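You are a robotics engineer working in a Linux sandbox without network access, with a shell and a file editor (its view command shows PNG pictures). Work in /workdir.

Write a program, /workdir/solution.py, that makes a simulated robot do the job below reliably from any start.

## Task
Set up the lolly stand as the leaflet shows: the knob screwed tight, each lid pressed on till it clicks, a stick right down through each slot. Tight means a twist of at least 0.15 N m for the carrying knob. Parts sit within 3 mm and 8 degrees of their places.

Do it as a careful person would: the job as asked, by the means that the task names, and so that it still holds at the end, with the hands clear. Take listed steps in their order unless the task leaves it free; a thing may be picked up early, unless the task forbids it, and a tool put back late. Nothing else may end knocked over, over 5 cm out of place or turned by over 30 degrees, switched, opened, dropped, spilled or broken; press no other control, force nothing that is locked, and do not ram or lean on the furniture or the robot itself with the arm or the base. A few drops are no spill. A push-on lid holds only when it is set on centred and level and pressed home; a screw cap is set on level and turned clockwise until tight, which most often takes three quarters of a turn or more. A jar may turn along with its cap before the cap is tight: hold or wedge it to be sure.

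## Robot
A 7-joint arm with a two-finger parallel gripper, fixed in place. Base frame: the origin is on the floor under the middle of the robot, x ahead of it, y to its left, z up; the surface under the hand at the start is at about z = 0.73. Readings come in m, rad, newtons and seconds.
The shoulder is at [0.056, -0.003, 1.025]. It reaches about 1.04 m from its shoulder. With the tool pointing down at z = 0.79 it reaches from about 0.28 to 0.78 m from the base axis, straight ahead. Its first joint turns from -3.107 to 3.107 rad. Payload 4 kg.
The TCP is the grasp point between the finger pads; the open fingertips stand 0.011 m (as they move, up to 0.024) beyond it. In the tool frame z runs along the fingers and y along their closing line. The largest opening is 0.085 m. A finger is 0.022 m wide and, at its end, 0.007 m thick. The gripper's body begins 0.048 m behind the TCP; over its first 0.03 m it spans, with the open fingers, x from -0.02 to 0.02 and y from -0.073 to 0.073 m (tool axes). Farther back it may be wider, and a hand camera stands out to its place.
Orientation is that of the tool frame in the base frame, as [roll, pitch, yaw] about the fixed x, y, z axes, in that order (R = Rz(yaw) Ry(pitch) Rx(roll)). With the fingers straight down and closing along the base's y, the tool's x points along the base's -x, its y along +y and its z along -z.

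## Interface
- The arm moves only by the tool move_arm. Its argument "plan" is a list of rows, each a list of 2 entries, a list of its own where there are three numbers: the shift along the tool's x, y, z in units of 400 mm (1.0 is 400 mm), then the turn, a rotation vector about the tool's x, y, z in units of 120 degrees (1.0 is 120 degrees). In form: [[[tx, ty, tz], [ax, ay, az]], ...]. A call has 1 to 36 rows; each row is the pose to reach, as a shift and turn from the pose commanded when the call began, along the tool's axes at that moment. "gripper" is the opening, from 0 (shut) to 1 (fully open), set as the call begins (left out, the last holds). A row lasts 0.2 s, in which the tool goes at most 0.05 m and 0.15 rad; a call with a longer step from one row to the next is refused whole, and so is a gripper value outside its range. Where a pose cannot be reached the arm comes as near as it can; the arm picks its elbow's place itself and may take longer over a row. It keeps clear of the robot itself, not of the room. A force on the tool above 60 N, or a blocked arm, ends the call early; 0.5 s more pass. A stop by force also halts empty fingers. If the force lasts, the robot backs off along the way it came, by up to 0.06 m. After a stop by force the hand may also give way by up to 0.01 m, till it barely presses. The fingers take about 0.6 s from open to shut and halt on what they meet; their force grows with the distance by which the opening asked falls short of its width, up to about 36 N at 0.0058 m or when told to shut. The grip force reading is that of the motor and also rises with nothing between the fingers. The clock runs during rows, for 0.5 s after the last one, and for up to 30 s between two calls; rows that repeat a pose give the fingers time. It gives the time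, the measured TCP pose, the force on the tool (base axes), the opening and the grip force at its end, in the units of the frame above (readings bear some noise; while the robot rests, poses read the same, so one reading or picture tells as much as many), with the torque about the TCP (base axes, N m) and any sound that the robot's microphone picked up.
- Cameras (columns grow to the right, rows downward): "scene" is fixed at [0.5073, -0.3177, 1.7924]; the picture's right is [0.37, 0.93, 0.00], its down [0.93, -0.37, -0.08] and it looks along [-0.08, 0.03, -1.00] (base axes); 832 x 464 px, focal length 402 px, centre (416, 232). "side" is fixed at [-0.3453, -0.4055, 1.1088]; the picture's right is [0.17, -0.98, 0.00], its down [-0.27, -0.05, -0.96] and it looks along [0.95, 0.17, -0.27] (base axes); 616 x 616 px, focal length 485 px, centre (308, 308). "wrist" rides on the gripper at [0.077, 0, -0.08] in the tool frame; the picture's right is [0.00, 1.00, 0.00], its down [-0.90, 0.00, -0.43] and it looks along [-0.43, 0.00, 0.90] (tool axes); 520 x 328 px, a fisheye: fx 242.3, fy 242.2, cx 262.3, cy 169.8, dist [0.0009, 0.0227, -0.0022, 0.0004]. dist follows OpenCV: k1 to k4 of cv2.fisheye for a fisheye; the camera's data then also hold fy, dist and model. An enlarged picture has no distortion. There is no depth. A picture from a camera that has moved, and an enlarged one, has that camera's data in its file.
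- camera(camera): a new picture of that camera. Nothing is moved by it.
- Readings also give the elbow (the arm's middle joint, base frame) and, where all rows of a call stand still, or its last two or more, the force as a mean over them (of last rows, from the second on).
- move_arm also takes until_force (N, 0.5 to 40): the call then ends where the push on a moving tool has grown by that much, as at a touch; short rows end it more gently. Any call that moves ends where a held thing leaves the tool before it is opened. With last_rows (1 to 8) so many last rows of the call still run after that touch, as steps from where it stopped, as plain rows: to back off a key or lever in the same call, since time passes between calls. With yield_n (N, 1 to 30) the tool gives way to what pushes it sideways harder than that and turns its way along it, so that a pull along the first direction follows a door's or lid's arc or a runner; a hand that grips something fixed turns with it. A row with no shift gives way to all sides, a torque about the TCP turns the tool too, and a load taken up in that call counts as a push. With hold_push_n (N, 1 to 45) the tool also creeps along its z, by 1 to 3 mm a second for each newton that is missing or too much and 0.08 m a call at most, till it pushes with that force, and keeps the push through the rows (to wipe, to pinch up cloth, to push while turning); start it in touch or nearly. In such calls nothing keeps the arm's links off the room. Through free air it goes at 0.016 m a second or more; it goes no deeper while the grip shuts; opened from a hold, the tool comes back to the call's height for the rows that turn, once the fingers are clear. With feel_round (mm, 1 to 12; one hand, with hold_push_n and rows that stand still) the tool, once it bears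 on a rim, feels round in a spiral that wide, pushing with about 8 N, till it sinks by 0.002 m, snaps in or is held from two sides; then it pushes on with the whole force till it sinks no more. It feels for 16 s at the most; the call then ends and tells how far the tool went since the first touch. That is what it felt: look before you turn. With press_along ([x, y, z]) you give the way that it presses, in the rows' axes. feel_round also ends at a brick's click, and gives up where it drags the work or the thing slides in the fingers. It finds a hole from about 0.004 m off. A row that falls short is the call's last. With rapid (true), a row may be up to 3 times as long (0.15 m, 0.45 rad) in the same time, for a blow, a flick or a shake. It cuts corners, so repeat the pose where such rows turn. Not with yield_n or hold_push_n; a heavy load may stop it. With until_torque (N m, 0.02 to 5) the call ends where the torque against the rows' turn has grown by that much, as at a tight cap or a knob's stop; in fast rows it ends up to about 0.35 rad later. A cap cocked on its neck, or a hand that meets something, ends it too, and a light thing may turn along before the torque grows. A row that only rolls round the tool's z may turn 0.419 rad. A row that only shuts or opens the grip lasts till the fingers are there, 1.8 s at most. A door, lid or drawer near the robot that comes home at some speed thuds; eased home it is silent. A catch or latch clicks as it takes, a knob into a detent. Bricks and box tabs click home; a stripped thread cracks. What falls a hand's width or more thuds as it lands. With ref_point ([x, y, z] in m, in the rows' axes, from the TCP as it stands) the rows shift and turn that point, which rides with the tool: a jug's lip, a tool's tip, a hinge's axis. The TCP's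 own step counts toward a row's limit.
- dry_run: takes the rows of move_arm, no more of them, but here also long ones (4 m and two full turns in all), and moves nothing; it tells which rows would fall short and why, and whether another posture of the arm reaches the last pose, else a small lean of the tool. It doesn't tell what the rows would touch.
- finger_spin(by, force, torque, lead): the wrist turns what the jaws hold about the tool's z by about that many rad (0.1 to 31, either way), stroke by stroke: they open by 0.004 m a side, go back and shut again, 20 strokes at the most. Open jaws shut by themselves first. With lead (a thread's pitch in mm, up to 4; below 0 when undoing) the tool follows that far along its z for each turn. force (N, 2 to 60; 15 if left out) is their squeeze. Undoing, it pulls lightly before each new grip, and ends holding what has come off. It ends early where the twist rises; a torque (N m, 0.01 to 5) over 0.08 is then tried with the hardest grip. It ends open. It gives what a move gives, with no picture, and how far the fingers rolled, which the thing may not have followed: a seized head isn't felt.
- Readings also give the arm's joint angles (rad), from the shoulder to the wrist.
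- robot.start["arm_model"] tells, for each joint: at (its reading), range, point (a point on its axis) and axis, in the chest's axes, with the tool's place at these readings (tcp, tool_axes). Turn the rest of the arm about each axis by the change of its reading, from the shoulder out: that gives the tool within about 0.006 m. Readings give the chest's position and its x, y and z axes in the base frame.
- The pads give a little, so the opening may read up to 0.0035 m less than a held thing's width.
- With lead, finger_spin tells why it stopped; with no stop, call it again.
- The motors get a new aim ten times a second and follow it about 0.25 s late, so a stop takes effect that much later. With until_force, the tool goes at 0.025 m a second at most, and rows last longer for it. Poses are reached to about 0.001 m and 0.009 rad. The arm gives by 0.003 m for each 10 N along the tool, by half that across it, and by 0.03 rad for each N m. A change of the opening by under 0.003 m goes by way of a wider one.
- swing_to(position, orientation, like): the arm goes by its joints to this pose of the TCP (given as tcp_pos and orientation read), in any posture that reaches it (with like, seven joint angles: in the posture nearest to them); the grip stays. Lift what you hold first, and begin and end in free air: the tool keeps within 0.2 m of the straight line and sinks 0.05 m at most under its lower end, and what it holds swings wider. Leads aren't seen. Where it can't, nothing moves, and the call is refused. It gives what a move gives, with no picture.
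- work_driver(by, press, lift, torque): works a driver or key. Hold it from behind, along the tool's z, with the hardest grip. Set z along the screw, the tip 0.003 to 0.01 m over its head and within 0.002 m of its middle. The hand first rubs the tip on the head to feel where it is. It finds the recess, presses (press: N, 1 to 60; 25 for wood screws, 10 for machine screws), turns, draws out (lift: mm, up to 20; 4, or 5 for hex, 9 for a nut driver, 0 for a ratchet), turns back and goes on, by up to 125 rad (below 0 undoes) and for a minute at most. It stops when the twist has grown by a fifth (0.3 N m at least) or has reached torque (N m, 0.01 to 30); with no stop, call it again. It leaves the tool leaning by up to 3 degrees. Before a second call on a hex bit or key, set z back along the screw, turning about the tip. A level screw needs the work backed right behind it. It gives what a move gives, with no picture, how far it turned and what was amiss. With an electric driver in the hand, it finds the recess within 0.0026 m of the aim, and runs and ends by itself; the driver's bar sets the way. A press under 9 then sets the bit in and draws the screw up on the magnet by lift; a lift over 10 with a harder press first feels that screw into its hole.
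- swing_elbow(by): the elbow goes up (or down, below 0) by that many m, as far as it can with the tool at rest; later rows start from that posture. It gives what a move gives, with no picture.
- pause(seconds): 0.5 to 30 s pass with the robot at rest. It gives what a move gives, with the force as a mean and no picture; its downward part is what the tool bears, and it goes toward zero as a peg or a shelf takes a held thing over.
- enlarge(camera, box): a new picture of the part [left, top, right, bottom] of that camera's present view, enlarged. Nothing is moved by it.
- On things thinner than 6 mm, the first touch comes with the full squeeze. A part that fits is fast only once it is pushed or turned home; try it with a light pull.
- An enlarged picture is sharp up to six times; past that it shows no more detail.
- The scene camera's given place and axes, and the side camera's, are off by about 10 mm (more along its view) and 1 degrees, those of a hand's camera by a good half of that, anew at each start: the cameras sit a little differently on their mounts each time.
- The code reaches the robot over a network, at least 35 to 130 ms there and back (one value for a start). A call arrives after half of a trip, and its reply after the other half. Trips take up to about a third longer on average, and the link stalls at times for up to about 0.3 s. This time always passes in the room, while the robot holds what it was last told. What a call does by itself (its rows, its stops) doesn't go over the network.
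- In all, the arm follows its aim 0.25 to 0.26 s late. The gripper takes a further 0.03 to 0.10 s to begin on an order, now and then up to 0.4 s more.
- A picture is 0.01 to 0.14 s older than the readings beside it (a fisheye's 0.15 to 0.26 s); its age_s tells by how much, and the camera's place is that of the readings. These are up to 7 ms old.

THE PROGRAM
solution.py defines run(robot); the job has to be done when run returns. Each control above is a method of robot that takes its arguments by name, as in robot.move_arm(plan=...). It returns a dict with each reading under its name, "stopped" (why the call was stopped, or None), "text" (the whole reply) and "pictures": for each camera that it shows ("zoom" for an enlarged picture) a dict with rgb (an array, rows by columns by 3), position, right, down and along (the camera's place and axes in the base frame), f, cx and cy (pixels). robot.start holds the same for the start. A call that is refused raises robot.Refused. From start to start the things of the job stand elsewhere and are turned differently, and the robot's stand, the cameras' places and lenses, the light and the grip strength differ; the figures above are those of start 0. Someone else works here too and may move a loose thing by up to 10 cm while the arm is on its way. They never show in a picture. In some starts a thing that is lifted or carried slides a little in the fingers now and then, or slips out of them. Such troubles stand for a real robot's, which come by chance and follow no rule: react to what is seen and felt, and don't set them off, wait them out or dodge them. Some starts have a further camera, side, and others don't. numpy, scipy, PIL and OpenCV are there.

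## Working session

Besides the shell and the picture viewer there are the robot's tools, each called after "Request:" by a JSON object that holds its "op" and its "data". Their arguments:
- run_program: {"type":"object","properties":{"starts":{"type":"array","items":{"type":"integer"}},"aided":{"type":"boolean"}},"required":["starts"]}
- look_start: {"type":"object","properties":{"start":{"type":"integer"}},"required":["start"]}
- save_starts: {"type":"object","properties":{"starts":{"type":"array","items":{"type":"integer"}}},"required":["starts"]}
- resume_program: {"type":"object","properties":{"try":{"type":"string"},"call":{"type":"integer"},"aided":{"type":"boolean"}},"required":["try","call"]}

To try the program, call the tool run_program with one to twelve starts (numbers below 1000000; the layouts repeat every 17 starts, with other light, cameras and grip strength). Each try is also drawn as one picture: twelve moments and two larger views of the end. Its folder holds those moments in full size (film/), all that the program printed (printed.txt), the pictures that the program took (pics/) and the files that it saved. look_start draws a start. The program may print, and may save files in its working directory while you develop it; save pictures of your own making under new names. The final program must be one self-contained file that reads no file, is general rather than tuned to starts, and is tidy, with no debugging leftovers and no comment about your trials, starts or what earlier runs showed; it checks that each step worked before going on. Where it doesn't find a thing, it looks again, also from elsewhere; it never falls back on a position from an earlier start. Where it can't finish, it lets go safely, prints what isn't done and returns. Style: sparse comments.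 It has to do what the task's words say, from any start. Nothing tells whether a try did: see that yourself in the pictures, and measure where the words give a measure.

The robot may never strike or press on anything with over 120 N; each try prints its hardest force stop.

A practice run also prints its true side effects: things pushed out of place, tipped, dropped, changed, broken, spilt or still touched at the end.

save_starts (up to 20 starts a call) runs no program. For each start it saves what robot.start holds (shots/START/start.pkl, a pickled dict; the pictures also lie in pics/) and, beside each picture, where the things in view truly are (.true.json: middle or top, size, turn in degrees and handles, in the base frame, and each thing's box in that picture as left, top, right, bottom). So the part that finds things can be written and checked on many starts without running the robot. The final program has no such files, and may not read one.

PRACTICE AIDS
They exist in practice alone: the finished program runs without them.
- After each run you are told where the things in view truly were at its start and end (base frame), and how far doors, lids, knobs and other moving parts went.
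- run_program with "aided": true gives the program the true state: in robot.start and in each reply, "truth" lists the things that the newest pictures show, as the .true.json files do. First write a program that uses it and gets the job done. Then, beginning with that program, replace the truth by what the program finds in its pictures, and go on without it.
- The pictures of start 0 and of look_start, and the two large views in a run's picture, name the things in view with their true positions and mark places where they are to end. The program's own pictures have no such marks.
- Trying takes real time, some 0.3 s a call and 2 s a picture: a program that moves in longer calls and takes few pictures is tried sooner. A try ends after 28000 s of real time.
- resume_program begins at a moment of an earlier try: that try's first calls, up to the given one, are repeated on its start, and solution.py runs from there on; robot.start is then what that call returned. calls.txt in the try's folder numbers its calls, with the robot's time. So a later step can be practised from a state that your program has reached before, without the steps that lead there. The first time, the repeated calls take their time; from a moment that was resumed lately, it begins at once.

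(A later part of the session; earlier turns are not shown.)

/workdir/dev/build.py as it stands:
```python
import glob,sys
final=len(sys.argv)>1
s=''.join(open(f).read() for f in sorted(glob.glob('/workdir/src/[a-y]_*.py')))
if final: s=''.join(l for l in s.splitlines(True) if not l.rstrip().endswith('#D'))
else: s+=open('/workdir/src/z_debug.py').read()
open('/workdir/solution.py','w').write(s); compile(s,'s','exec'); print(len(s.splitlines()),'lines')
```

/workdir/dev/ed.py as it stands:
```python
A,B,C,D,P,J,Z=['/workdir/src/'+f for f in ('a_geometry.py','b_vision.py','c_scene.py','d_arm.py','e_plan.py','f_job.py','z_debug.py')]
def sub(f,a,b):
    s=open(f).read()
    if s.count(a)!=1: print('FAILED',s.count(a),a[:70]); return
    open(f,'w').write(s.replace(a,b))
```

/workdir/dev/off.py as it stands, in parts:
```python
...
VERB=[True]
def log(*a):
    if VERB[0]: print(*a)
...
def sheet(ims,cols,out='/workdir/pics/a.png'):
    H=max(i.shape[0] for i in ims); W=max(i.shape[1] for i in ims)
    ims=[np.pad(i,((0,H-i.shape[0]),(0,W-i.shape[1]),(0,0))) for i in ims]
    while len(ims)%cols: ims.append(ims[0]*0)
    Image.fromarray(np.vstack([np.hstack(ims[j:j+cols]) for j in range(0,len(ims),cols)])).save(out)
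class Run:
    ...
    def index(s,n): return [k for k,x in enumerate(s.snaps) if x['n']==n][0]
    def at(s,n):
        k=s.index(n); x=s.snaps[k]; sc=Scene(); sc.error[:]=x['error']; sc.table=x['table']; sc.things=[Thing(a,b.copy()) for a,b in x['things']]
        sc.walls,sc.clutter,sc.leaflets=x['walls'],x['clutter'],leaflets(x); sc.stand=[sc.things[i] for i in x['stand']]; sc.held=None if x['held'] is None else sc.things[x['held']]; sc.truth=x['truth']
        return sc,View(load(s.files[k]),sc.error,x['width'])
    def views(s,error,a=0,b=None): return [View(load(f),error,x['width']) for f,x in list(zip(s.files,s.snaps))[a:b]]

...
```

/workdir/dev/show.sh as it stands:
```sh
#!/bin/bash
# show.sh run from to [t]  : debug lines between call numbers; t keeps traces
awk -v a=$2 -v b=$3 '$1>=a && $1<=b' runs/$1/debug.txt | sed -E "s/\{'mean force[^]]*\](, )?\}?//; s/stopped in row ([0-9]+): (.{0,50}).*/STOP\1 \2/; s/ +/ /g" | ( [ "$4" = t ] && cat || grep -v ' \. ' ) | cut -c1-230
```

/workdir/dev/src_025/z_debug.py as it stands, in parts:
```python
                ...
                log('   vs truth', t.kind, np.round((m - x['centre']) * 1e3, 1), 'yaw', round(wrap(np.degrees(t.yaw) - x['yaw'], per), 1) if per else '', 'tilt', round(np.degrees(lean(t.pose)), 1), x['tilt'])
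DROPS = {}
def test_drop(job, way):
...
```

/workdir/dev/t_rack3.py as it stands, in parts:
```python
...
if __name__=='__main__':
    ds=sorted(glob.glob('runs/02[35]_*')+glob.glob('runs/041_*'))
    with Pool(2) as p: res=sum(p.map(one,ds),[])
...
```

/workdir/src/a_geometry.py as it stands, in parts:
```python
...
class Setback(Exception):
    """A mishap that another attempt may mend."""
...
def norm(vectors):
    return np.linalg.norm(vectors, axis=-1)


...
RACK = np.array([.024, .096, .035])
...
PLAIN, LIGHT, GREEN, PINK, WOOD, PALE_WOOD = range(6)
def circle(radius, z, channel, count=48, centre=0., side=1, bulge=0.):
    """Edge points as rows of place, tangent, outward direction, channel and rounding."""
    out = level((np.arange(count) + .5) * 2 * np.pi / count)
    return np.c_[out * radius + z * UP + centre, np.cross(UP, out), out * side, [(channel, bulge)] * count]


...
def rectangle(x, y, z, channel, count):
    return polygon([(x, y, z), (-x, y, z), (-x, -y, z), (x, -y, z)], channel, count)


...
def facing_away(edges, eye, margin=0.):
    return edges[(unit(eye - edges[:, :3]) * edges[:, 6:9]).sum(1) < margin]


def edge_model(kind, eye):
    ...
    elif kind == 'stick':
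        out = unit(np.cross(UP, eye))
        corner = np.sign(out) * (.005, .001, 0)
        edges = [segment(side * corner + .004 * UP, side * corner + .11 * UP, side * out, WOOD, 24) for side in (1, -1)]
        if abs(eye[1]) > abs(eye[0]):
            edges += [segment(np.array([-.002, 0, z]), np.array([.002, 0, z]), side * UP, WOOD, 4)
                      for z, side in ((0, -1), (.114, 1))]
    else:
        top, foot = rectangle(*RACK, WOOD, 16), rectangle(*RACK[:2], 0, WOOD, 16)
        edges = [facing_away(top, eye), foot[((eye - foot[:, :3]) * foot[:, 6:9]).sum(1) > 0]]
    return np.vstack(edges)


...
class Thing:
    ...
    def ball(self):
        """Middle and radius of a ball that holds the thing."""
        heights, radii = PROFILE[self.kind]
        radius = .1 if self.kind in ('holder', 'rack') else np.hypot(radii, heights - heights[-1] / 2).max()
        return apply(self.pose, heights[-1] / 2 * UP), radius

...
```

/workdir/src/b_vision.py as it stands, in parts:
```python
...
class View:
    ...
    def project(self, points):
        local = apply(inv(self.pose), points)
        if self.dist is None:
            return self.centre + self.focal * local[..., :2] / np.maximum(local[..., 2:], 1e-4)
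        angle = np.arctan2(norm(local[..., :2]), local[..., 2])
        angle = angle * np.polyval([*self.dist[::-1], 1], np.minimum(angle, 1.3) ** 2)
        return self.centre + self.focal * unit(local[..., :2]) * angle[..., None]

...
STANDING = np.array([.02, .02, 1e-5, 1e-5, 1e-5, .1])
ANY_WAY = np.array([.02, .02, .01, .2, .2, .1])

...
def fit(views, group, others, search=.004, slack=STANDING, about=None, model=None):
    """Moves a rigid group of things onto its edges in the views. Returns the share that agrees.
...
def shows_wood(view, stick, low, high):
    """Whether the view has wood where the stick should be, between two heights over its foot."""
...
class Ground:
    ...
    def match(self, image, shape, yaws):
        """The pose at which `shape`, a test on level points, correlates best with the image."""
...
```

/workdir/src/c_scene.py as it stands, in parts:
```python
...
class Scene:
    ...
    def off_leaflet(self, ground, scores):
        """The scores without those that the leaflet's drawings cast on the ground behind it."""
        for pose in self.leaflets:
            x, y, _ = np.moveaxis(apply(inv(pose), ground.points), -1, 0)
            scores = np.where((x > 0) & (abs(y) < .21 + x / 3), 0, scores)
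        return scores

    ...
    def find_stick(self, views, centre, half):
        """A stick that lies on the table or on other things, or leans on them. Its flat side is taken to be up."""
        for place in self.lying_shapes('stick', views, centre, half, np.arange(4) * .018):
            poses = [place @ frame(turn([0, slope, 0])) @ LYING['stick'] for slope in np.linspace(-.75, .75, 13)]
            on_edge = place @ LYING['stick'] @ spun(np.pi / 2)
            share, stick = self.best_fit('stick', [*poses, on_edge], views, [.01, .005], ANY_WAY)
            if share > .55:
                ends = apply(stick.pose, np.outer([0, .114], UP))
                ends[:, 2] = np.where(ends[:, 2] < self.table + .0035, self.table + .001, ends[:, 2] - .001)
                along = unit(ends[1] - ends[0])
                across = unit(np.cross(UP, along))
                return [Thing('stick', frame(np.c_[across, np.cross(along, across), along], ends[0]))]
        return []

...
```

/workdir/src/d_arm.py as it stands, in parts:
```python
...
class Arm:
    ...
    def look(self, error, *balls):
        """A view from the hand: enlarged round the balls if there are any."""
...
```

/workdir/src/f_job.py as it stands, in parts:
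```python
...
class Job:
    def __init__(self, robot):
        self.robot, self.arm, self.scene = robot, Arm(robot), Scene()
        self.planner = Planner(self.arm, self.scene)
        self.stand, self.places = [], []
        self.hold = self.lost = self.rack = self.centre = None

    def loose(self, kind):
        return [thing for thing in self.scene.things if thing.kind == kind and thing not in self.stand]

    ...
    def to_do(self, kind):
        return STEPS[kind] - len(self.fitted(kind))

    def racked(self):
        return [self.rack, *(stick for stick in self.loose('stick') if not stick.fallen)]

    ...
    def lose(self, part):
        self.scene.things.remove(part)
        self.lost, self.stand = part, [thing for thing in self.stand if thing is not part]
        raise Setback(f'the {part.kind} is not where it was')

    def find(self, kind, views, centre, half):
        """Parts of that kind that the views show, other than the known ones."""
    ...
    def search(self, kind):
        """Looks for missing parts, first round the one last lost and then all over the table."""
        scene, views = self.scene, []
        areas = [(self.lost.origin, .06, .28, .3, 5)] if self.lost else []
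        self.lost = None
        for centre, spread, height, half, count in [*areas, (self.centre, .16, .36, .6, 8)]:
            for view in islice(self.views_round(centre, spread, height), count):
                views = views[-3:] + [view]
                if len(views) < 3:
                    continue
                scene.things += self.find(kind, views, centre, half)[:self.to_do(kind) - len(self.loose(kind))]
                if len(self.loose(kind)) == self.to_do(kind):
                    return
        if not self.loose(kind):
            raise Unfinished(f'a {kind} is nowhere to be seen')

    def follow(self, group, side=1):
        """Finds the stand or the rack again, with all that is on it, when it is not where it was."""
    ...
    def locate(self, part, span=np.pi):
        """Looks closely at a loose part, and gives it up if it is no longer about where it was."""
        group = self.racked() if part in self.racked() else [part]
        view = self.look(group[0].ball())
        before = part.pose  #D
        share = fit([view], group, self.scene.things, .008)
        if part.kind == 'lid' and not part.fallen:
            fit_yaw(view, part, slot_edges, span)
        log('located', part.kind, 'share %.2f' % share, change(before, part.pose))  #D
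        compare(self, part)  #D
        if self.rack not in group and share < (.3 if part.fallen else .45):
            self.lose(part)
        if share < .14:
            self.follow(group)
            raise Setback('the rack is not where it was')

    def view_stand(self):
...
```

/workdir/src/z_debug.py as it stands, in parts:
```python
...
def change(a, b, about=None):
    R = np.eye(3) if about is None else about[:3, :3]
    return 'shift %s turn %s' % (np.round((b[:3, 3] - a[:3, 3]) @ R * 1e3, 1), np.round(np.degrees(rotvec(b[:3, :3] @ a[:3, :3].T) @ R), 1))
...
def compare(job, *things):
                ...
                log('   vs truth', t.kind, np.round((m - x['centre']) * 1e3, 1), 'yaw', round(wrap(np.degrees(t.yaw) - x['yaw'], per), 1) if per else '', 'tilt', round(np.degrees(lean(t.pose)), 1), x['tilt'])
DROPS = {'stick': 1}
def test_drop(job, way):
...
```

```bash
cd /workdir && cat > /tmp/e.py <<'E'
exec(open('dev/ed.py').read())
sub(A, '''        top, foot = rectangle(*RACK, WOOD, 16), rectangle(*RACK[:2], 0, WOOD, 16)
        edges = [facing_away(top, eye), foot[((eye - foot[:, :3]) * foot[:, 6:9]).sum(1) > 0]]
''', '''        edges = [rectangle(*RACK, WOOD, 30)]
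''')
sub(B, '''ANY_WAY = ''', '''NEARLY_STANDING = np.array([.02, .02, .003, 1e-5, 1e-5, .1])
ANY_WAY = ''')
sub(J, '''        group = self.racked() if part in self.racked() else [part]
        view = self.look(group[0].ball())
        before = part.pose  #D
        share = fit([view], group, self.scene.things, .008)
''', '''        if part in self.racked():
            self.locate_rack()
            compare(self, part)  #D
            return
        view = self.look(part.ball())
        before = part.pose  #D
        share = fit([view], [part], self.scene.things, .008)
''')
sub(J, '''        if self.rack not in group and share < (.3 if part.fallen else .45):
            self.lose(part)
        if share < .14:
            self.follow(group)
            raise Setback('the rack is not where it was')
''', '''        if share < (.3 if part.fallen else .45):
            self.lose(part)

    def locate_rack(self):
        """Places the sticks by the edges of their rack. A poor fit is doubted less each time it is checked."""
        rack, before = self.rack, self.rack.pose
        share = fit([self.look(rack.ball())], [rack], self.scene.things, .008, NEARLY_STANDING)
        log('located rack', 'share %.2f' % share, change(before, rack.pose))  #D
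        for stick in self.racked()[1:]:
            stick.pose = rack.pose @ inv(before) @ stick.pose
        if share < self.doubt:
            self.doubt *= .7
            self.follow(self.racked())
            raise Setback('the rack is not where it was')
''')
sub(J, '''        self.stand, self.places = [], []
''', '''        self.stand, self.places, self.doubt = [], [], .7
''')
E
python /tmp/e.py; cat > dev/t_rack.py <<'E'
exec(open('dev/off.py').read())
r=Run('041_start46'); ims=[]
for n in (426,428):
    sc,v=r.at(n); im=v.raw.copy(); p=v.project(np.array([0.8903,-0.4473,0.7313])); cv2.circle(im,tuple(p.astype(int).tolist()),22,(255,0,0),1); ims.append(cv2.resize(im,None,fx=2,fy=2,interpolation=cv2.INTER_CUBIC))
sheet(ims,1)
E
python dev/t_rack.py; grep -h '^ *[0-9]* *[0-9.]* rack score' runs/02[35]_*/debug.txt | awk '{printf "%s/%s ", $5, $6}'
```

```text
0.8953/0.5622 0.89/0.8033 0.9392/0.5297 0.8951/0.6981 0.9192/0.6535 0.8916/0.8011 0.9165/0.7771 0.927/0.8256 0.9025/0.7874 0.9126/0.6485 0.8927/0.6159 0.8862/0.587 0.9254/0.7243 0.9215/0.7143 0.8927/0.5241 0.9296/0.7557 0.9111/0.6454 0.9245/0.6235 0.8952/0.6723 0.9334/0.6651 0.9083/0.6131 0.9064/0.6364 0.9047/0.625 0.9133/0.5837 
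```

View /workdir/pics/a.png

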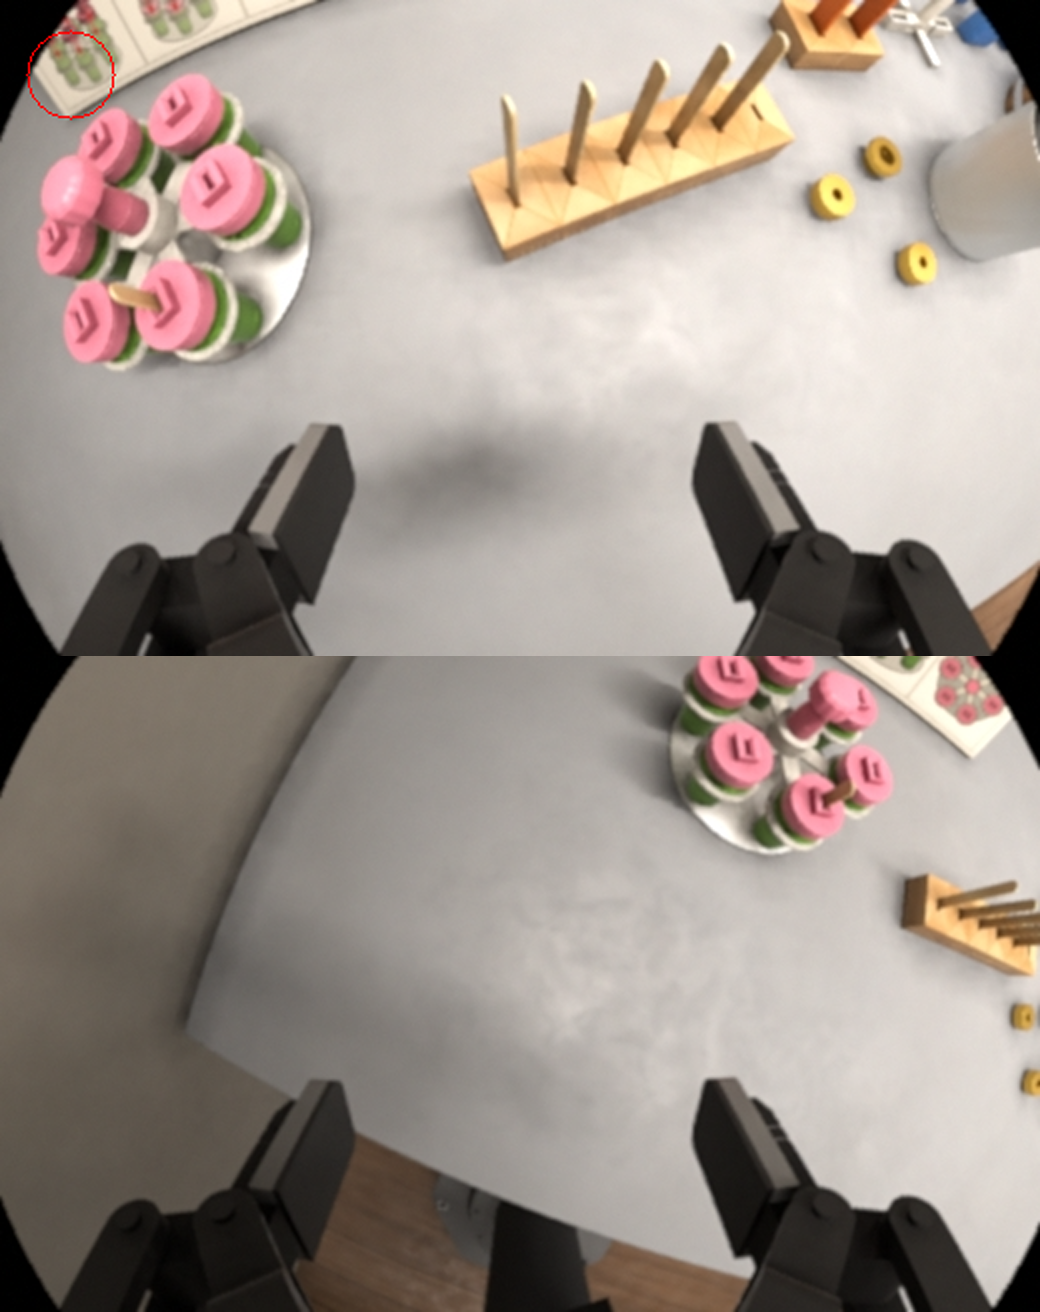

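```bash
cd /workdir && cat > /tmp/e.py <<'E'
exec(open('dev/ed.py').read())
sub(C, "np.where((x > 0) & (abs(y) < .21 + x / 3), 0, scores)", "np.where((x > -.012) & (abs(y) < .22 + x / 3), 0, scores)")
E
python /tmp/e.py; dev/show.sh 041_start41 360 740 | grep -v 'vs truth\|fallen stick\|seat costs' | cut -c1-150 | awk 'NR<75'; grep -n 'elbow\|swing' runs/041_start41/debug.txt | cut -c1-220 | tail
```

```text
363 849.0 DROPPED [ 0.7234 -0.0063 0.7383] [([0.714, -0.043, 0.765], 90)]
363 849.0 SETBACK the stick has slipped out
364 850.6 grip stick [ 0.7234 -0.0063 0.7383] style [0.096 0. ] heading -0.0045 cost -9.5194
366 853.3 located stick share 0.40 shift [-0.3 -0.9 -0. ] turn [-0. 0. 0.]
369 856.5 located stick share 0.49 shift [ 0.2 -0.3 -0. ] turn [ 0. 0. -0.2]
370 858.3 gripped 0.0002
371 860.0 SETBACK the stick is not where it was
385 881.2 stick [ 0.5362 -0.1721 0.7932] [0.52 0. 0.5 0.67 0.46 0.54 0.46 0.38 0.2 0.21 0.23 0.19 0.21 0.39]
385 881.2 grip stick [ 0.5569 -0.2163 0.7627] style [ 0.103 -0.52 ] heading -1.1328 cost 1.3804
387 892.0 located stick share 0.05 shift [ 1.4 6.9 -0. ] turn [ 0. -0. 1.6]
387 892.0 SETBACK the stick is not where it was
395 903.2 stick [ 0.6886 -0.2315 0.776 ] [0.2 0.27 0.29 0.26 0.16 0.16 0.14 0.13 0.15 0.19 0.21 0.17 0.1 0.13]
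395 903.2 stick [ 0.7107 -0.2554 0.7484] [0.31 0.16 0.23 0.25 0.38 0.38 0.25 0.26 0.19 0.19 0.14 0.18 0.16 0.3 ]
395 903.2 stick [ 0.6066 -0.2231 0.7779] [0.17 0.15 0.08 0.12 0.1 0.1 0.12 0.06 0.08 0.07 0.1 0.1 0.1 0.09]
397 913.3 stick [ 0.6937 -0.247 0.7738] [0.32 0.27 0.27 0.3 0.12 0.14 0.12 0.08 0.12 0.12 0.11 0.15 0.18 0.11]
397 913.3 stick [ 0.7055 -0.2575 0.755 ] [0.09 0.12 0.09 0.12 0.18 0.41 0.38 0.37 0.35 0.24 0.39 0.19 0.13 0.38]
397 913.3 stick [ 0.7179 -0.2058 0.7559] [0.21 0.21 0.18 0.22 0.16 0.21 0.36 0.36 0.32 0.36 0.33 0.28 0.24 0.35]
399 927.0 stick [ 0.6945 -0.2479 0.7723] [0.31 0.2 0.12 0.27 0.16 0.15 0.09 0.1 0.14 0.15 0.12 0.14 0.18 0.09]
399 927.0 stick [ 0.7087 -0.2486 0.752 ] [0.11 0.12 0.07 0.38 0.4 0.33 0.38 0.32 0.38 0.15 0.41 0.21 0.22 0.41]
399 927.0 stick [ 0.7092 -0.2061 0.7574] [0.24 0.19 0.18 0.17 0.28 0.28 0.2 0.23 0.26 0.25 0.3 0.24 0.24 0.21]
401 943.7 stick [0.1958 0.026 0.748 ] [0.4 0.8 0.87 0.84 0.85 0.75 0.72 0.71 0.7 0.63 0.61 0.54 0.48 0.64]
401 943.7 grip stick [ 0.1855 -0.0202 0.7313] style [0.103 0.37 ] heading 1.3501 cost 1.4628
404 954.3 located stick share 0.58 shift [ 3.2 -5.9 0. ] turn [ 0. -0. 1.1]
408 958.8 located stick share 0.86 shift [ 2.5 14.6 -0. ] turn [-0. 0. -0.4]
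408 958.8 SETBACK the stick is not between the fingers
409 960.4 grip stick [ 0.1911 -0.0115 0.7313] style [0.103 0.37 ] heading 1.3635 cost 1.4629
411 962.4 located stick share 0.75 shift [ -1.4 -14.7 0. ] turn [ 0. -0. -0.1]
411 962.4 grip stick [ 0.1897 -0.0263 0.7313] style [0.103 0.37 ] heading 1.3613 cost 1.4636
413 964.6 located stick share 0.60 shift [-1. -2.3 0. ] turn [ 0. -0. 0.3]
416 968.0 located stick share 0.64 shift [ 2.7 12.2 0. ] turn [ 0. -0. -0.4]
416 968.0 SETBACK the stick is not between the fingers
417 969.5 grip stick [ 0.1914 -0.0163 0.7313] style [0.103 0.37 ] heading 1.3604 cost 1.4632
419 971.5 located stick share 0.67 shift [ -1.6 -10. 0. ] turn [ 0. -0. -0.]
419 971.5 grip stick [ 0.1898 -0.0263 0.7313] style [0.103 0.37 ] heading 1.3602 cost 1.4636
421 973.6 located stick share 0.60 shift [-1. -3.5 0. ] turn [ 0. -0. -0.]
425 978.1 located stick share 0.39 shift [ 0.2 -0. -0. ] turn [ 0. 0. -0.1]
426 980.0 gripped 0.0
427 981.6 SETBACK the stick is not where it was
438 1008.6 stick [ 0.2074 -0.0913 0.797 ] [0.22 0.18 0.15 0.18 0.24 0.16 0.34 0.23 0.22 0.41 0.17 0.05 0.07 0.24]
440 1013.9 stick [ 0.1894 -0.017 0.7213] [0.13 0.44 0.44 0.47 0.48 0.47 0.29 0.47 0.46 0.41 0.15 0.15 0.17 0.4 ]
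442 1020.2 stick [ 0.1944 -0.0149 0.7317] [0.13 0.14 0.14 0.24 0.33 0.32 0.32 0.32 0.32 0.27 0.12 0.13 0.1 0.34]
444 1027.4 stick [0.2092 0.0909 0.7856] [0.42 0.41 0.42 0.42 0.47 0.44 0.41 0.38 0.4 0.36 0.35 0.38 0.41 0.44]
444 1027.4 stick [ 0.1844 -0.0103 0.7113] [0.08 0.09 0.18 0.19 0.3 0.33 0.26 0.2 0.28 0.23 0.02 0.2 0.13 0.38]
444 1027.4 stick [ 0.6905 -0.2706 0.7353] [0.21 0.42 0.36 0.37 0.36 0.56 0.56 0.53 0.38 0.59 0.41 0.39 0.17 0.47]
444 1027.4 grip stick [ 0.7115 -0.2172 0.731 ] style [ 0.103 -1.12 ] heading 1.196 cost 4.1714
446 1043.9 located stick share 0.04 shift [ 0.1 -0. 0. ] turn [0. 0. 1.]
446 1043.9 SETBACK the stick is not where it was
455 1057.6 stick [ 0.7034 -0.2574 0.7621] [0.1 0.14 0.22 0.13 0.14 0.33 0.16 0.3 0.22 0.38 0.39 0.37 0.39 0.15]
455 1057.6 stick [ 0.7113 -0.2781 0.7343] [0.13 0.18 0.16 0.15 0.14 0.17 0.14 0.16 0.2 0.21 0.21 0.2 0.21 0.17]
455 1057.6 stick [ 0.9011 -0.3905 0.7872] [0. 0.04 0.01 0.01 0.02 0.02 0.03 0. 0. 0.01 0.01 0.01 0.01 0. ]
457 1066.8 stick [ 0.7042 -0.2579 0.7604] [0.2 0.28 0.23 0.15 0.35 0.38 0.33 0.1 0.2 0.34 0.31 0.38 0.21 0.1 ]
457 1066.8 stick [ 0.7181 -0.2753 0.7579] [0.07 0.18 0.18 0.18 0.21 0.21 0.18 0.2 0.21 0.2 0.19 0.18 0.19 0.12]
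457 1066.8 stick [ 0.7175 -0.2028 0.7591] [0.1 0.12 0.16 0.12 0.18 0.16 0.16 0.18 0.14 0.16 0.1 0.08 0.09 0.18]
459 1076.7 stick [ 0.6987 -0.2338 0.7331] [0.14 0.1 0.13 0.07 0.13 0.07 0.09 0.11 0.11 0.1 0.09 0.09 0.15 0.12]
459 1076.7 stick [ 0.7091 -0.2017 0.7537] [0.22 0.22 0.23 0.22 0.23 0.23 0.22 0.24 0.24 0.22 0.22 0.23 0.22 0.26]
461 1089.0 stick [0.1965 0.0662 0.7522] [0.66 0.71 0.82 0.81 0.74 0.88 0.75 0.67 0.67 0.54 0.54 0.46 0.45 0.33]
461 1089.0 grip stick [0.196 0.0093 0.7496] style [0.103 0.82 ] heading 1.5625 cost 2.3656
463 1098.0 located stick share 0.46 shift [-7.5 0.1 -0. ] turn [-0. -0. 0.5]
463 1098.0 grip stick [0.1885 0.0093 0.7496] style [0.103 0.82 ] heading 1.5707 cost 2.3649
465 1100.1 located stick share 0.41 shift [-3.1 -9.9 0. ] turn [ 0. -0. 0.2]
465 1100.1 grip stick [ 0.1854 -0.0005 0.7496] style [0.103 0.82 ] heading 1.5745 cost 2.3649
467 1102.2 located stick share 0.46 shift [-2.3 0. -0. ] turn [ 0. 0. -0.]
470 1105.5 located stick share 0.19 shift [-2.9 0. -0. ] turn [-0. -0. 0.4]
470 1105.5 SETBACK the stick is not where it was
480 1128.7 stick [ 0.1799 -0.0337 0.7044] [0.41 0.33 0.32 0.32 0.3 0.28 0.35 0.37 0.4 0.4 0.41 0.39 0.47 0.33]
482 1134.6 stick [ 0.1801 -0.0321 0.7054] [0.07 0.09 0.24 0.22 0.24 0.24 0.26 0.26 0.31 0.3 0.36 0.37 0.31 0.21]
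482 1134.6 stick [ 0.1399 -0.138 0.7367] [0.35 0.33 0.32 0.34 0.41 0.44 0.49 0.46 0.46 0.49 0.44 0.38 0.42 0.48]
484 1142.5 stick [0.2117 0.0099 0.7753] [0.05 0.05 0.16 0.16 0.19 0.2 0.17 0.19 0.17 0.05 0.06 0.04 0.05 0.17]
484 1142.5 stick [ 0.1272 -0.1378 0.739 ] [0.3 0.44 0.29 0.44 0.4 0.39 0.41 0.41 0.41 0.29 0.34 0.32 0.24 0.41]
484 1142.5 stick [ 0.1882 -0.1348 0.7259] [0.06 0.09 0.06 0.09 0.08 0.27 0.23 0.29 0.25 0.26 0.18 0.11 0.09 0.23]
486 1155.7 stick [0.0542 0.3422 0.7823] [0.03 0.04 0.04 0.02 0. 0. 0. 0. 0. 0. 0. 0. 0. 0. ]
486 1155.7 stick [0.2035 0.0931 0.7704] [0.08 0.3 0.31 0.29 0.31 0.33 0.32 0.31 0.3 0.29 0.32 0.27 0.29 0.29]
486 1155.7 stick [ 0.1141 -0.1377 0.7374] [0.37 0.33 0.41 0.46 0.37 0.38 0.41 0.4 0.42 0.38 0.33 0.33 0.28 0.37]
488 1171.5 stick [0.2041 0.0912 0.7726] [0.03 0.33 0.31 0.34 0.29 0.31 0.3 0.31 0.3 0.31 0.28 0.27 0.29 0.29]
963:600 1568.1     . swing [0.40742985190115216, 0.3, 0, 1.5, 0, 1.3, 0.0] [0.5348 0.2051 1.0402] d [0. 0. 0.] F [0.1, -0.3, -0.1] M -0.02 w 0.0851 j [ 0.6  0.5  0.3  1.2 -0.1  1.4  0.1]  
971:604 1583.4     . elbow [ 0.1292  0.0601 -0.0341] [ 0.1894 -0.1164  0.7837] d [ 0.3  0.4 -1.1] F [-0.2, -0.9, -0.3] M 0.0 w 0.0196 j [-0.9  0.7  0.3  2.3 -0.5  0.8  0.2]  {'out of reach, approached as far as the arm c
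979:613 1607.6     . swing [0.40742985190115216, 0.3, 0, 1.5, 0, 1.3, 0.0] [0.5353 0.2053 1.0407] d [0. 0. 0.] F [-0.1, -0.4, 0.0] M 0.02 w 0.0852 j [ 0.6  0.5  0.3  1.2 -0.1  1.4  0.1]  
1049:656 1737.0     . swing [0.40742985190115216, 0.3, 0, 1.5, 0, 1.3, 0.0] [0.5355 0.2053 1.0396] d [0. 0. 0.] F [-1.5, -0.7, 0.7] M 0.0 w 0.085 j [ 0.6  0.5  0.3  1.2 -0.1  1.4  0.1]  
1103:692 1832.3     . elbow [-0.137  -0.1849 -0.0658] [ 0.2379 -0.2217  0.9134] d [0.8 1.9 0.1] F [-0.1, 0.4, -0.7] M -0.03 w 0.0848 j [ 0.5 -0.2  1.3  2.4  0.4  0.5 -0.4]  {'out of reach, approached as far as the arm ca
1112:698 1852.0     . elbow [ 0.1498  0.061  -0.0469] [ 0.2099 -0.158   0.8574] d [-2.  -1.   0.9] F [0.5, -0.6, 0.3] M -0.01 w 0.0197 j [-0.8  0.6  0.4  2.  -0.4  1.3  0.1]  {'out of reach, approached as far as the arm 
1173:735 1968.8     . swing [0.40742985190115216, 0.3, 0, 1.5, 0, 1.3, 0.0] [0.5351 0.205  1.0395] d [0. 0. 0.] F [0.3, -0.7, -0.2] M 0.01 w 0.0849 j [ 0.6  0.5  0.3  1.2 -0.1  1.4  0.1]  
1192:    arm.raise_elbow()
1194:  File "solution.py", line 929, in raise_elbow
1195:    self.reply = self.robot.swing_elbow(by=float(abs(drift[2]) + .02))
```

```bash
cd /workdir && cat > /tmp/e.py <<'E'
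exec(open('dev/ed.py').read())
sub(C, '''            if share > .55:
                ends = apply''', '''            runs_on = all(any(shows_wood(view, stick, low, low + .02) for view in views) for low in (-.03, .124))
            log('runs on', runs_on)  #D
            if share > .55 and not runs_on:
                ends = apply''')
E
python /tmp/e.py; cat > dev/t_fs5.py <<'E'
exec(open('dev/off.py').read()); VERB[0]=False
for d in sorted(glob.glob('runs/041_*')+glob.glob('runs/037_*')):
    name=d.split('/')[-1]; r=Run(name); L=open(d+'/debug.txt').read().split('\n'); done=0
    for k,l in enumerate(L):
        m=re.match(r'\s*(\d+)\s+[\d.]+\s+stick \[([^]]*)\] \[([^]]*)\]',l)
        if m and max(map(float,m[3].split()))>.55 and done<5:
            n=int(m[1]); done+=1; i=r.index(n); sc,v=r.at(n); views=[w for w in r.views(sc.error,i-3,i+1) if w.dist is not None]
            c=np.array(list(map(float,m[2].split())))
            f=sc.find_stick(views,c,.12)
            T=[t['centre'] for x in r.snaps[i-3:i+4] for t in x['truth'] if 'stick' in t['name'] and t['tilt']>10]
            print(name,n,c,'true' if T and cdist([c],T).min()<.02 else 'FALSE','->',[t.ball()[0] for t in f])
E
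OMP_NUM_THREADS=1 timeout 550 python dev/t_fs5.py
```

```text
037_start34 360 [ 0.1408 -0.8049  0.7693] FALSE -> [array([ 0.141 , -0.8077,  0.768 ])]
037_start34 380 [ 0.309  -0.7522  0.7674] FALSE -> []
037_start34 439 [ 0.5452 -0.4522  0.7355] true -> [array([ 0.5452, -0.4522,  0.7348])]
037_start34 486 [ 0.5123 -0.4804  0.7336] true -> [array([ 0.5123, -0.4804,  0.7332])]
037_start34 501 [ 0.5074 -0.4775  0.7333] true -> [array([ 0.5075, -0.4775,  0.7332])]
037_start36 356 [ 0.7349 -0.0559  0.7341] true -> [array([ 0.7348, -0.056 ,  0.7346])]
037_start36 461 [ 0.6943 -0.1506  0.7331] true -> [array([ 0.6943, -0.1506,  0.7328])]
037_start37 327 [0.7103 0.02   0.7371] true -> [array([0.7105, 0.0194, 0.7363])]
037_start37 461 [ 0.72   -0.0201  0.7324] true -> [array([ 0.72  , -0.02  ,  0.7318])]
037_start37 477 [ 0.7146 -0.0199  0.7323] true -> [array([ 0.7146, -0.02  ,  0.7318])]
037_start37 492 [ 0.7124 -0.0199  0.7319] true -> [array([ 0.7124, -0.0199,  0.7318])]
037_start37 507 [ 0.7094 -0.0194  0.733 ] true -> [array([ 0.7094, -0.0194,  0.7318])]
037_start38 321 [ 0.6536 -0.2083  0.7402] FALSE -> [array([ 0.658 , -0.2068,  0.7408])]
037_start38 343 [ 0.6709 -0.2029  0.755 ] true -> [array([ 0.6711, -0.2028,  0.7545])]
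037_start40 324 [0.6683 0.1879 0.731 ] true -> [array([0.6683, 0.1879, 0.7309])]
037_start40 339 [0.6819 0.2069 0.7315] true -> [array([0.6818, 0.2069, 0.7309])]
037_start40 354 [0.6825 0.2087 0.732 ] true -> [array([0.6825, 0.2087, 0.7309])]
037_start40 369 [0.6761 0.2032 0.734 ] true -> [array([0.6765, 0.203 , 0.7324])]
037_start40 384 [0.6711 0.1956 0.7322] true -> [array([0.6711, 0.1956, 0.7309])]
037_start41 378 [0.7302 0.0989 0.7547] true -> [array([0.7303, 0.099 , 0.7536])]
037_start41 406 [0.6652 0.0973 0.7549] true -> []
037_start41 417 [0.596  0.0489 0.7315] true -> []
037_start41 429 [0.5485 0.0976 0.7317] true -> []
037_start41 440 [0.5014 0.1448 0.7311] true -> [array([0.5014, 0.1448, 0.7311])]
037_start43 337 [0.6564 0.1158 0.7364] true -> [array([0.6563, 0.1159, 0.7355])]
037_start43 384 [0.6576 0.1059 0.7538] true -> [array([0.6576, 0.1059, 0.7528])]
037_start43 414 [0.6382 0.0374 0.7543] true -> []
037_start45 314 [0.7341 0.0584 0.7317] true -> [array([0.7342, 0.0584, 0.7318])]
037_start45 405 [0.7105 0.1185 0.7324] true -> [array([0.7105, 0.1183, 0.7318])]
041_start34 380 [ 0.5057 -0.4905  0.7228] FALSE -> [array([ 0.5136, -0.4769,  0.7404])]
041_start34 396 [ 0.5149 -0.4726  0.7332] true -> [array([ 0.5149, -0.4726,  0.7329])]
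041_start34 635 [ 0.5061 -0.4816  0.7323] true -> [array([ 0.5061, -0.4816,  0.7329])]
041_start35 402 [ 0.6542 -0.1249  0.7336] true -> [array([ 0.6542, -0.1249,  0.7325])]
041_start38 326 [ 0.641  -0.1762  0.7388] true -> [array([ 0.6385, -0.1759,  0.736 ])]
041_start38 343 [ 0.6408 -0.1772  0.732 ] true -> [array([ 0.6408, -0.1772,  0.7319])]
041_start39 378 [ 0.59   -0.1509  0.7193] true -> [array([ 0.599 , -0.1501,  0.7312])]
041_start39 395 [ 0.5921 -0.16    0.7326] true -> [array([ 0.5921, -0.16  ,  0.7312])]
041_start39 405 [ 0.6468 -0.0852  0.7311] true -> [array([ 0.6468, -0.0852,  0.7312])]
041_start39 434 [ 0.6438 -0.0823  0.7289] true -> [array([ 0.6438, -0.0823,  0.7312])]
041_start39 445 [ 0.637  -0.0785  0.7306] true -> [array([ 0.637 , -0.0786,  0.7312])]
041_start40 445 [ 0.7287 -0.177   0.7111] FALSE -> []
041_start41 385 [ 0.5362 -0.1721  0.7932] FALSE -> []
041_start41 401 [0.1958 0.026  0.748 ] FALSE -> []
041_start41 444 [ 0.6905 -0.2706  0.7353] FALSE -> [array([ 0.6916, -0.2692,  0.7384])]
041_start41 461 [0.1965 0.0662 0.7522] FALSE -> [array([0.1963, 0.0317, 0.7609])]
041_start41 490 [ 0.651  -0.2162  0.7834] FALSE -> []
041_start42 357 [ 0.6153 -0.0387  0.7314] true -> [array([ 0.6153, -0.0387,  0.7316])]
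041_start46 371 [ 0.4748 -0.5451  0.7333] true -> [array([ 0.4747, -0.5451,  0.7321])]
041_start46 428 [ 0.8903 -0.4473  0.7313] FALSE -> []
041_start47 307 [0.7033 0.2013 0.756 ] true -> [array([0.7033, 0.2014, 0.7554])]
041_start48 390 [0.6882 0.0953 0.7915] true -> [array([0.6882, 0.0953, 0.7906])]
041_start50 409 [ 0.7563 -0.1061  0.7317] true -> [array([ 0.7563, -0.1061,  0.7315])]
```

```bash
cd /workdir && cat > dev/t_fs6.py <<'E'
exec(open('dev/off.py').read())
for name,n,c in (('037_start41',406,[.6652,.0973,.755]),('037_start41',417,[.596,.0489,.73]),('037_start43',414,[.6382,.0374,.75]),('041_start41',461,[.1965,.0662,.75]),('041_start41',401,[.1958,.026,.748])):
    r=Run(name); i=r.index(n); sc,v=r.at(n); views=[w for w in r.views(sc.error,i-3,i+1) if w.dist is not None]
    print('==',name,n,len(views)); sc.find_stick(views,np.array(c),.2)
E
OMP_NUM_THREADS=1 timeout 550 python dev/t_fs6.py | cut -c1-150 | awk '/^wood/{printf "%s:%.2f ",$2,$3; next} {print}'
```

```text
== 037_start41 406 3
fallen stick 0.5264153 0.05399999999999999
   stick [ 0.6669 -0.012   0.7631] [0.14 0.18 0.18 0.14 0.15 0.12 0.22 0.4  0.39 0.38 0.31 0.41 0.21 0.39]
-0.03:1.00 0.124:1.00 runs on True
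fallen stick 0.6244428 0.018
   stick [0.665  0.0972 0.7552] [0.49 0.66 0.75 0.68 0.84 0.83 0.87 0.9  0.86 0.86 0.78 0.76 0.77 0.64]
-0.03:0.00 -0.03:0.01 -0.03:0.00 runs on False
== 037_start41 417 4
fallen stick 0.46314704 0.05399999999999999
   stick [ 0.6202 -0.028   0.7644] [0.19 0.19 0.2  0.18 0.19 0.34 0.37 0.27 0.32 0.18 0.18 0.16 0.22 0.28]
-0.03:0.00 -0.03:1.00 0.124:0.00 0.124:0.43 0.124:0.39 0.124:0.33 runs on False
fallen stick 0.49095616 0.05399999999999999
   stick [ 0.6714 -0.033   0.7719] [0.08 0.08 0.03 0.09 0.04 0.1  0.05 0.04 0.06 0.02 0.01 0.01 0.02 0.03]
-0.03:0.00 -0.03:1.00 0.124:1.00 runs on True
fallen stick 0.43688637 0.0
== 037_start43 414 3
fallen stick 0.62310356 0.0
   stick [ 0.6216 -0.0464  0.7625] [0.27 0.26 0.25 0.46 0.27 0.4  0.46 0.32 0.46 0.23 0.25 0.22 0.23 0.32]
-0.03:1.00 0.124:0.00 0.124:0.00 0.124:0.00 runs on False
fallen stick 0.47689885 0.0
   stick [0.6383 0.0373 0.7542] [0.27 0.24 0.21 0.26 0.26 0.23 0.36 0.69 0.35 0.71 0.78 0.77 0.77 0.19]
-0.03:1.00 0.124:0.15 0.124:0.02 0.124:0.00 runs on False
== 041_start41 461 4
fallen stick 0.55350435 0.0
   stick [0.194  0.0251 0.7441] [0.88 0.77 0.82 0.8  0.86 0.84 0.71 0.62 0.59 0.52 0.52 0.46 0.46 0.53]
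-0.03:0.00 -0.03:0.00 -0.03:0.00 -0.03:0.00 runs on False
== 041_start41 401 4
fallen stick 0.5605491 0.0
   stick [0.1959 0.0206 0.7479] [0.92 0.96 0.82 0.82 0.76 0.78 0.66 0.57 0.65 0.49 0.52 0.5  0.5  0.59]
-0.03:0.00 -0.03:0.00 -0.03:0.00 -0.03:0.00 runs on False
```

```bash
cd /workdir && cat > /tmp/e.py <<'E'
exec(open('dev/ed.py').read())
sub(C, '''            runs_on = all(any(shows_wood(view, stick, low, low + .02) for view in views) for low in (-.03, .124))
            log('runs on', runs_on)  #D
            if share > .55 and not runs_on:
''', '''            if share > .55:
''')
sub(J, '''                scene.things += self.find(kind, views, centre, half)[:self.to_do(kind) - len(self.loose(kind))]
''', '''                found = [part for part in self.find(kind, views, centre, half)
                         if norm((part.origin - self.arm.shoulder)[:2]) > .25]
                scene.things += found[:self.to_do(kind) - len(self.loose(kind))]
''')
sub(Z, "DROPS = {'stick': 1}", "DROPS = {}")
E
python /tmp/e.py; python dev/build.py final && python dev/lint.py; python dev/build.py
```

```text
1757 lines
undefined set()
1863 lines
```

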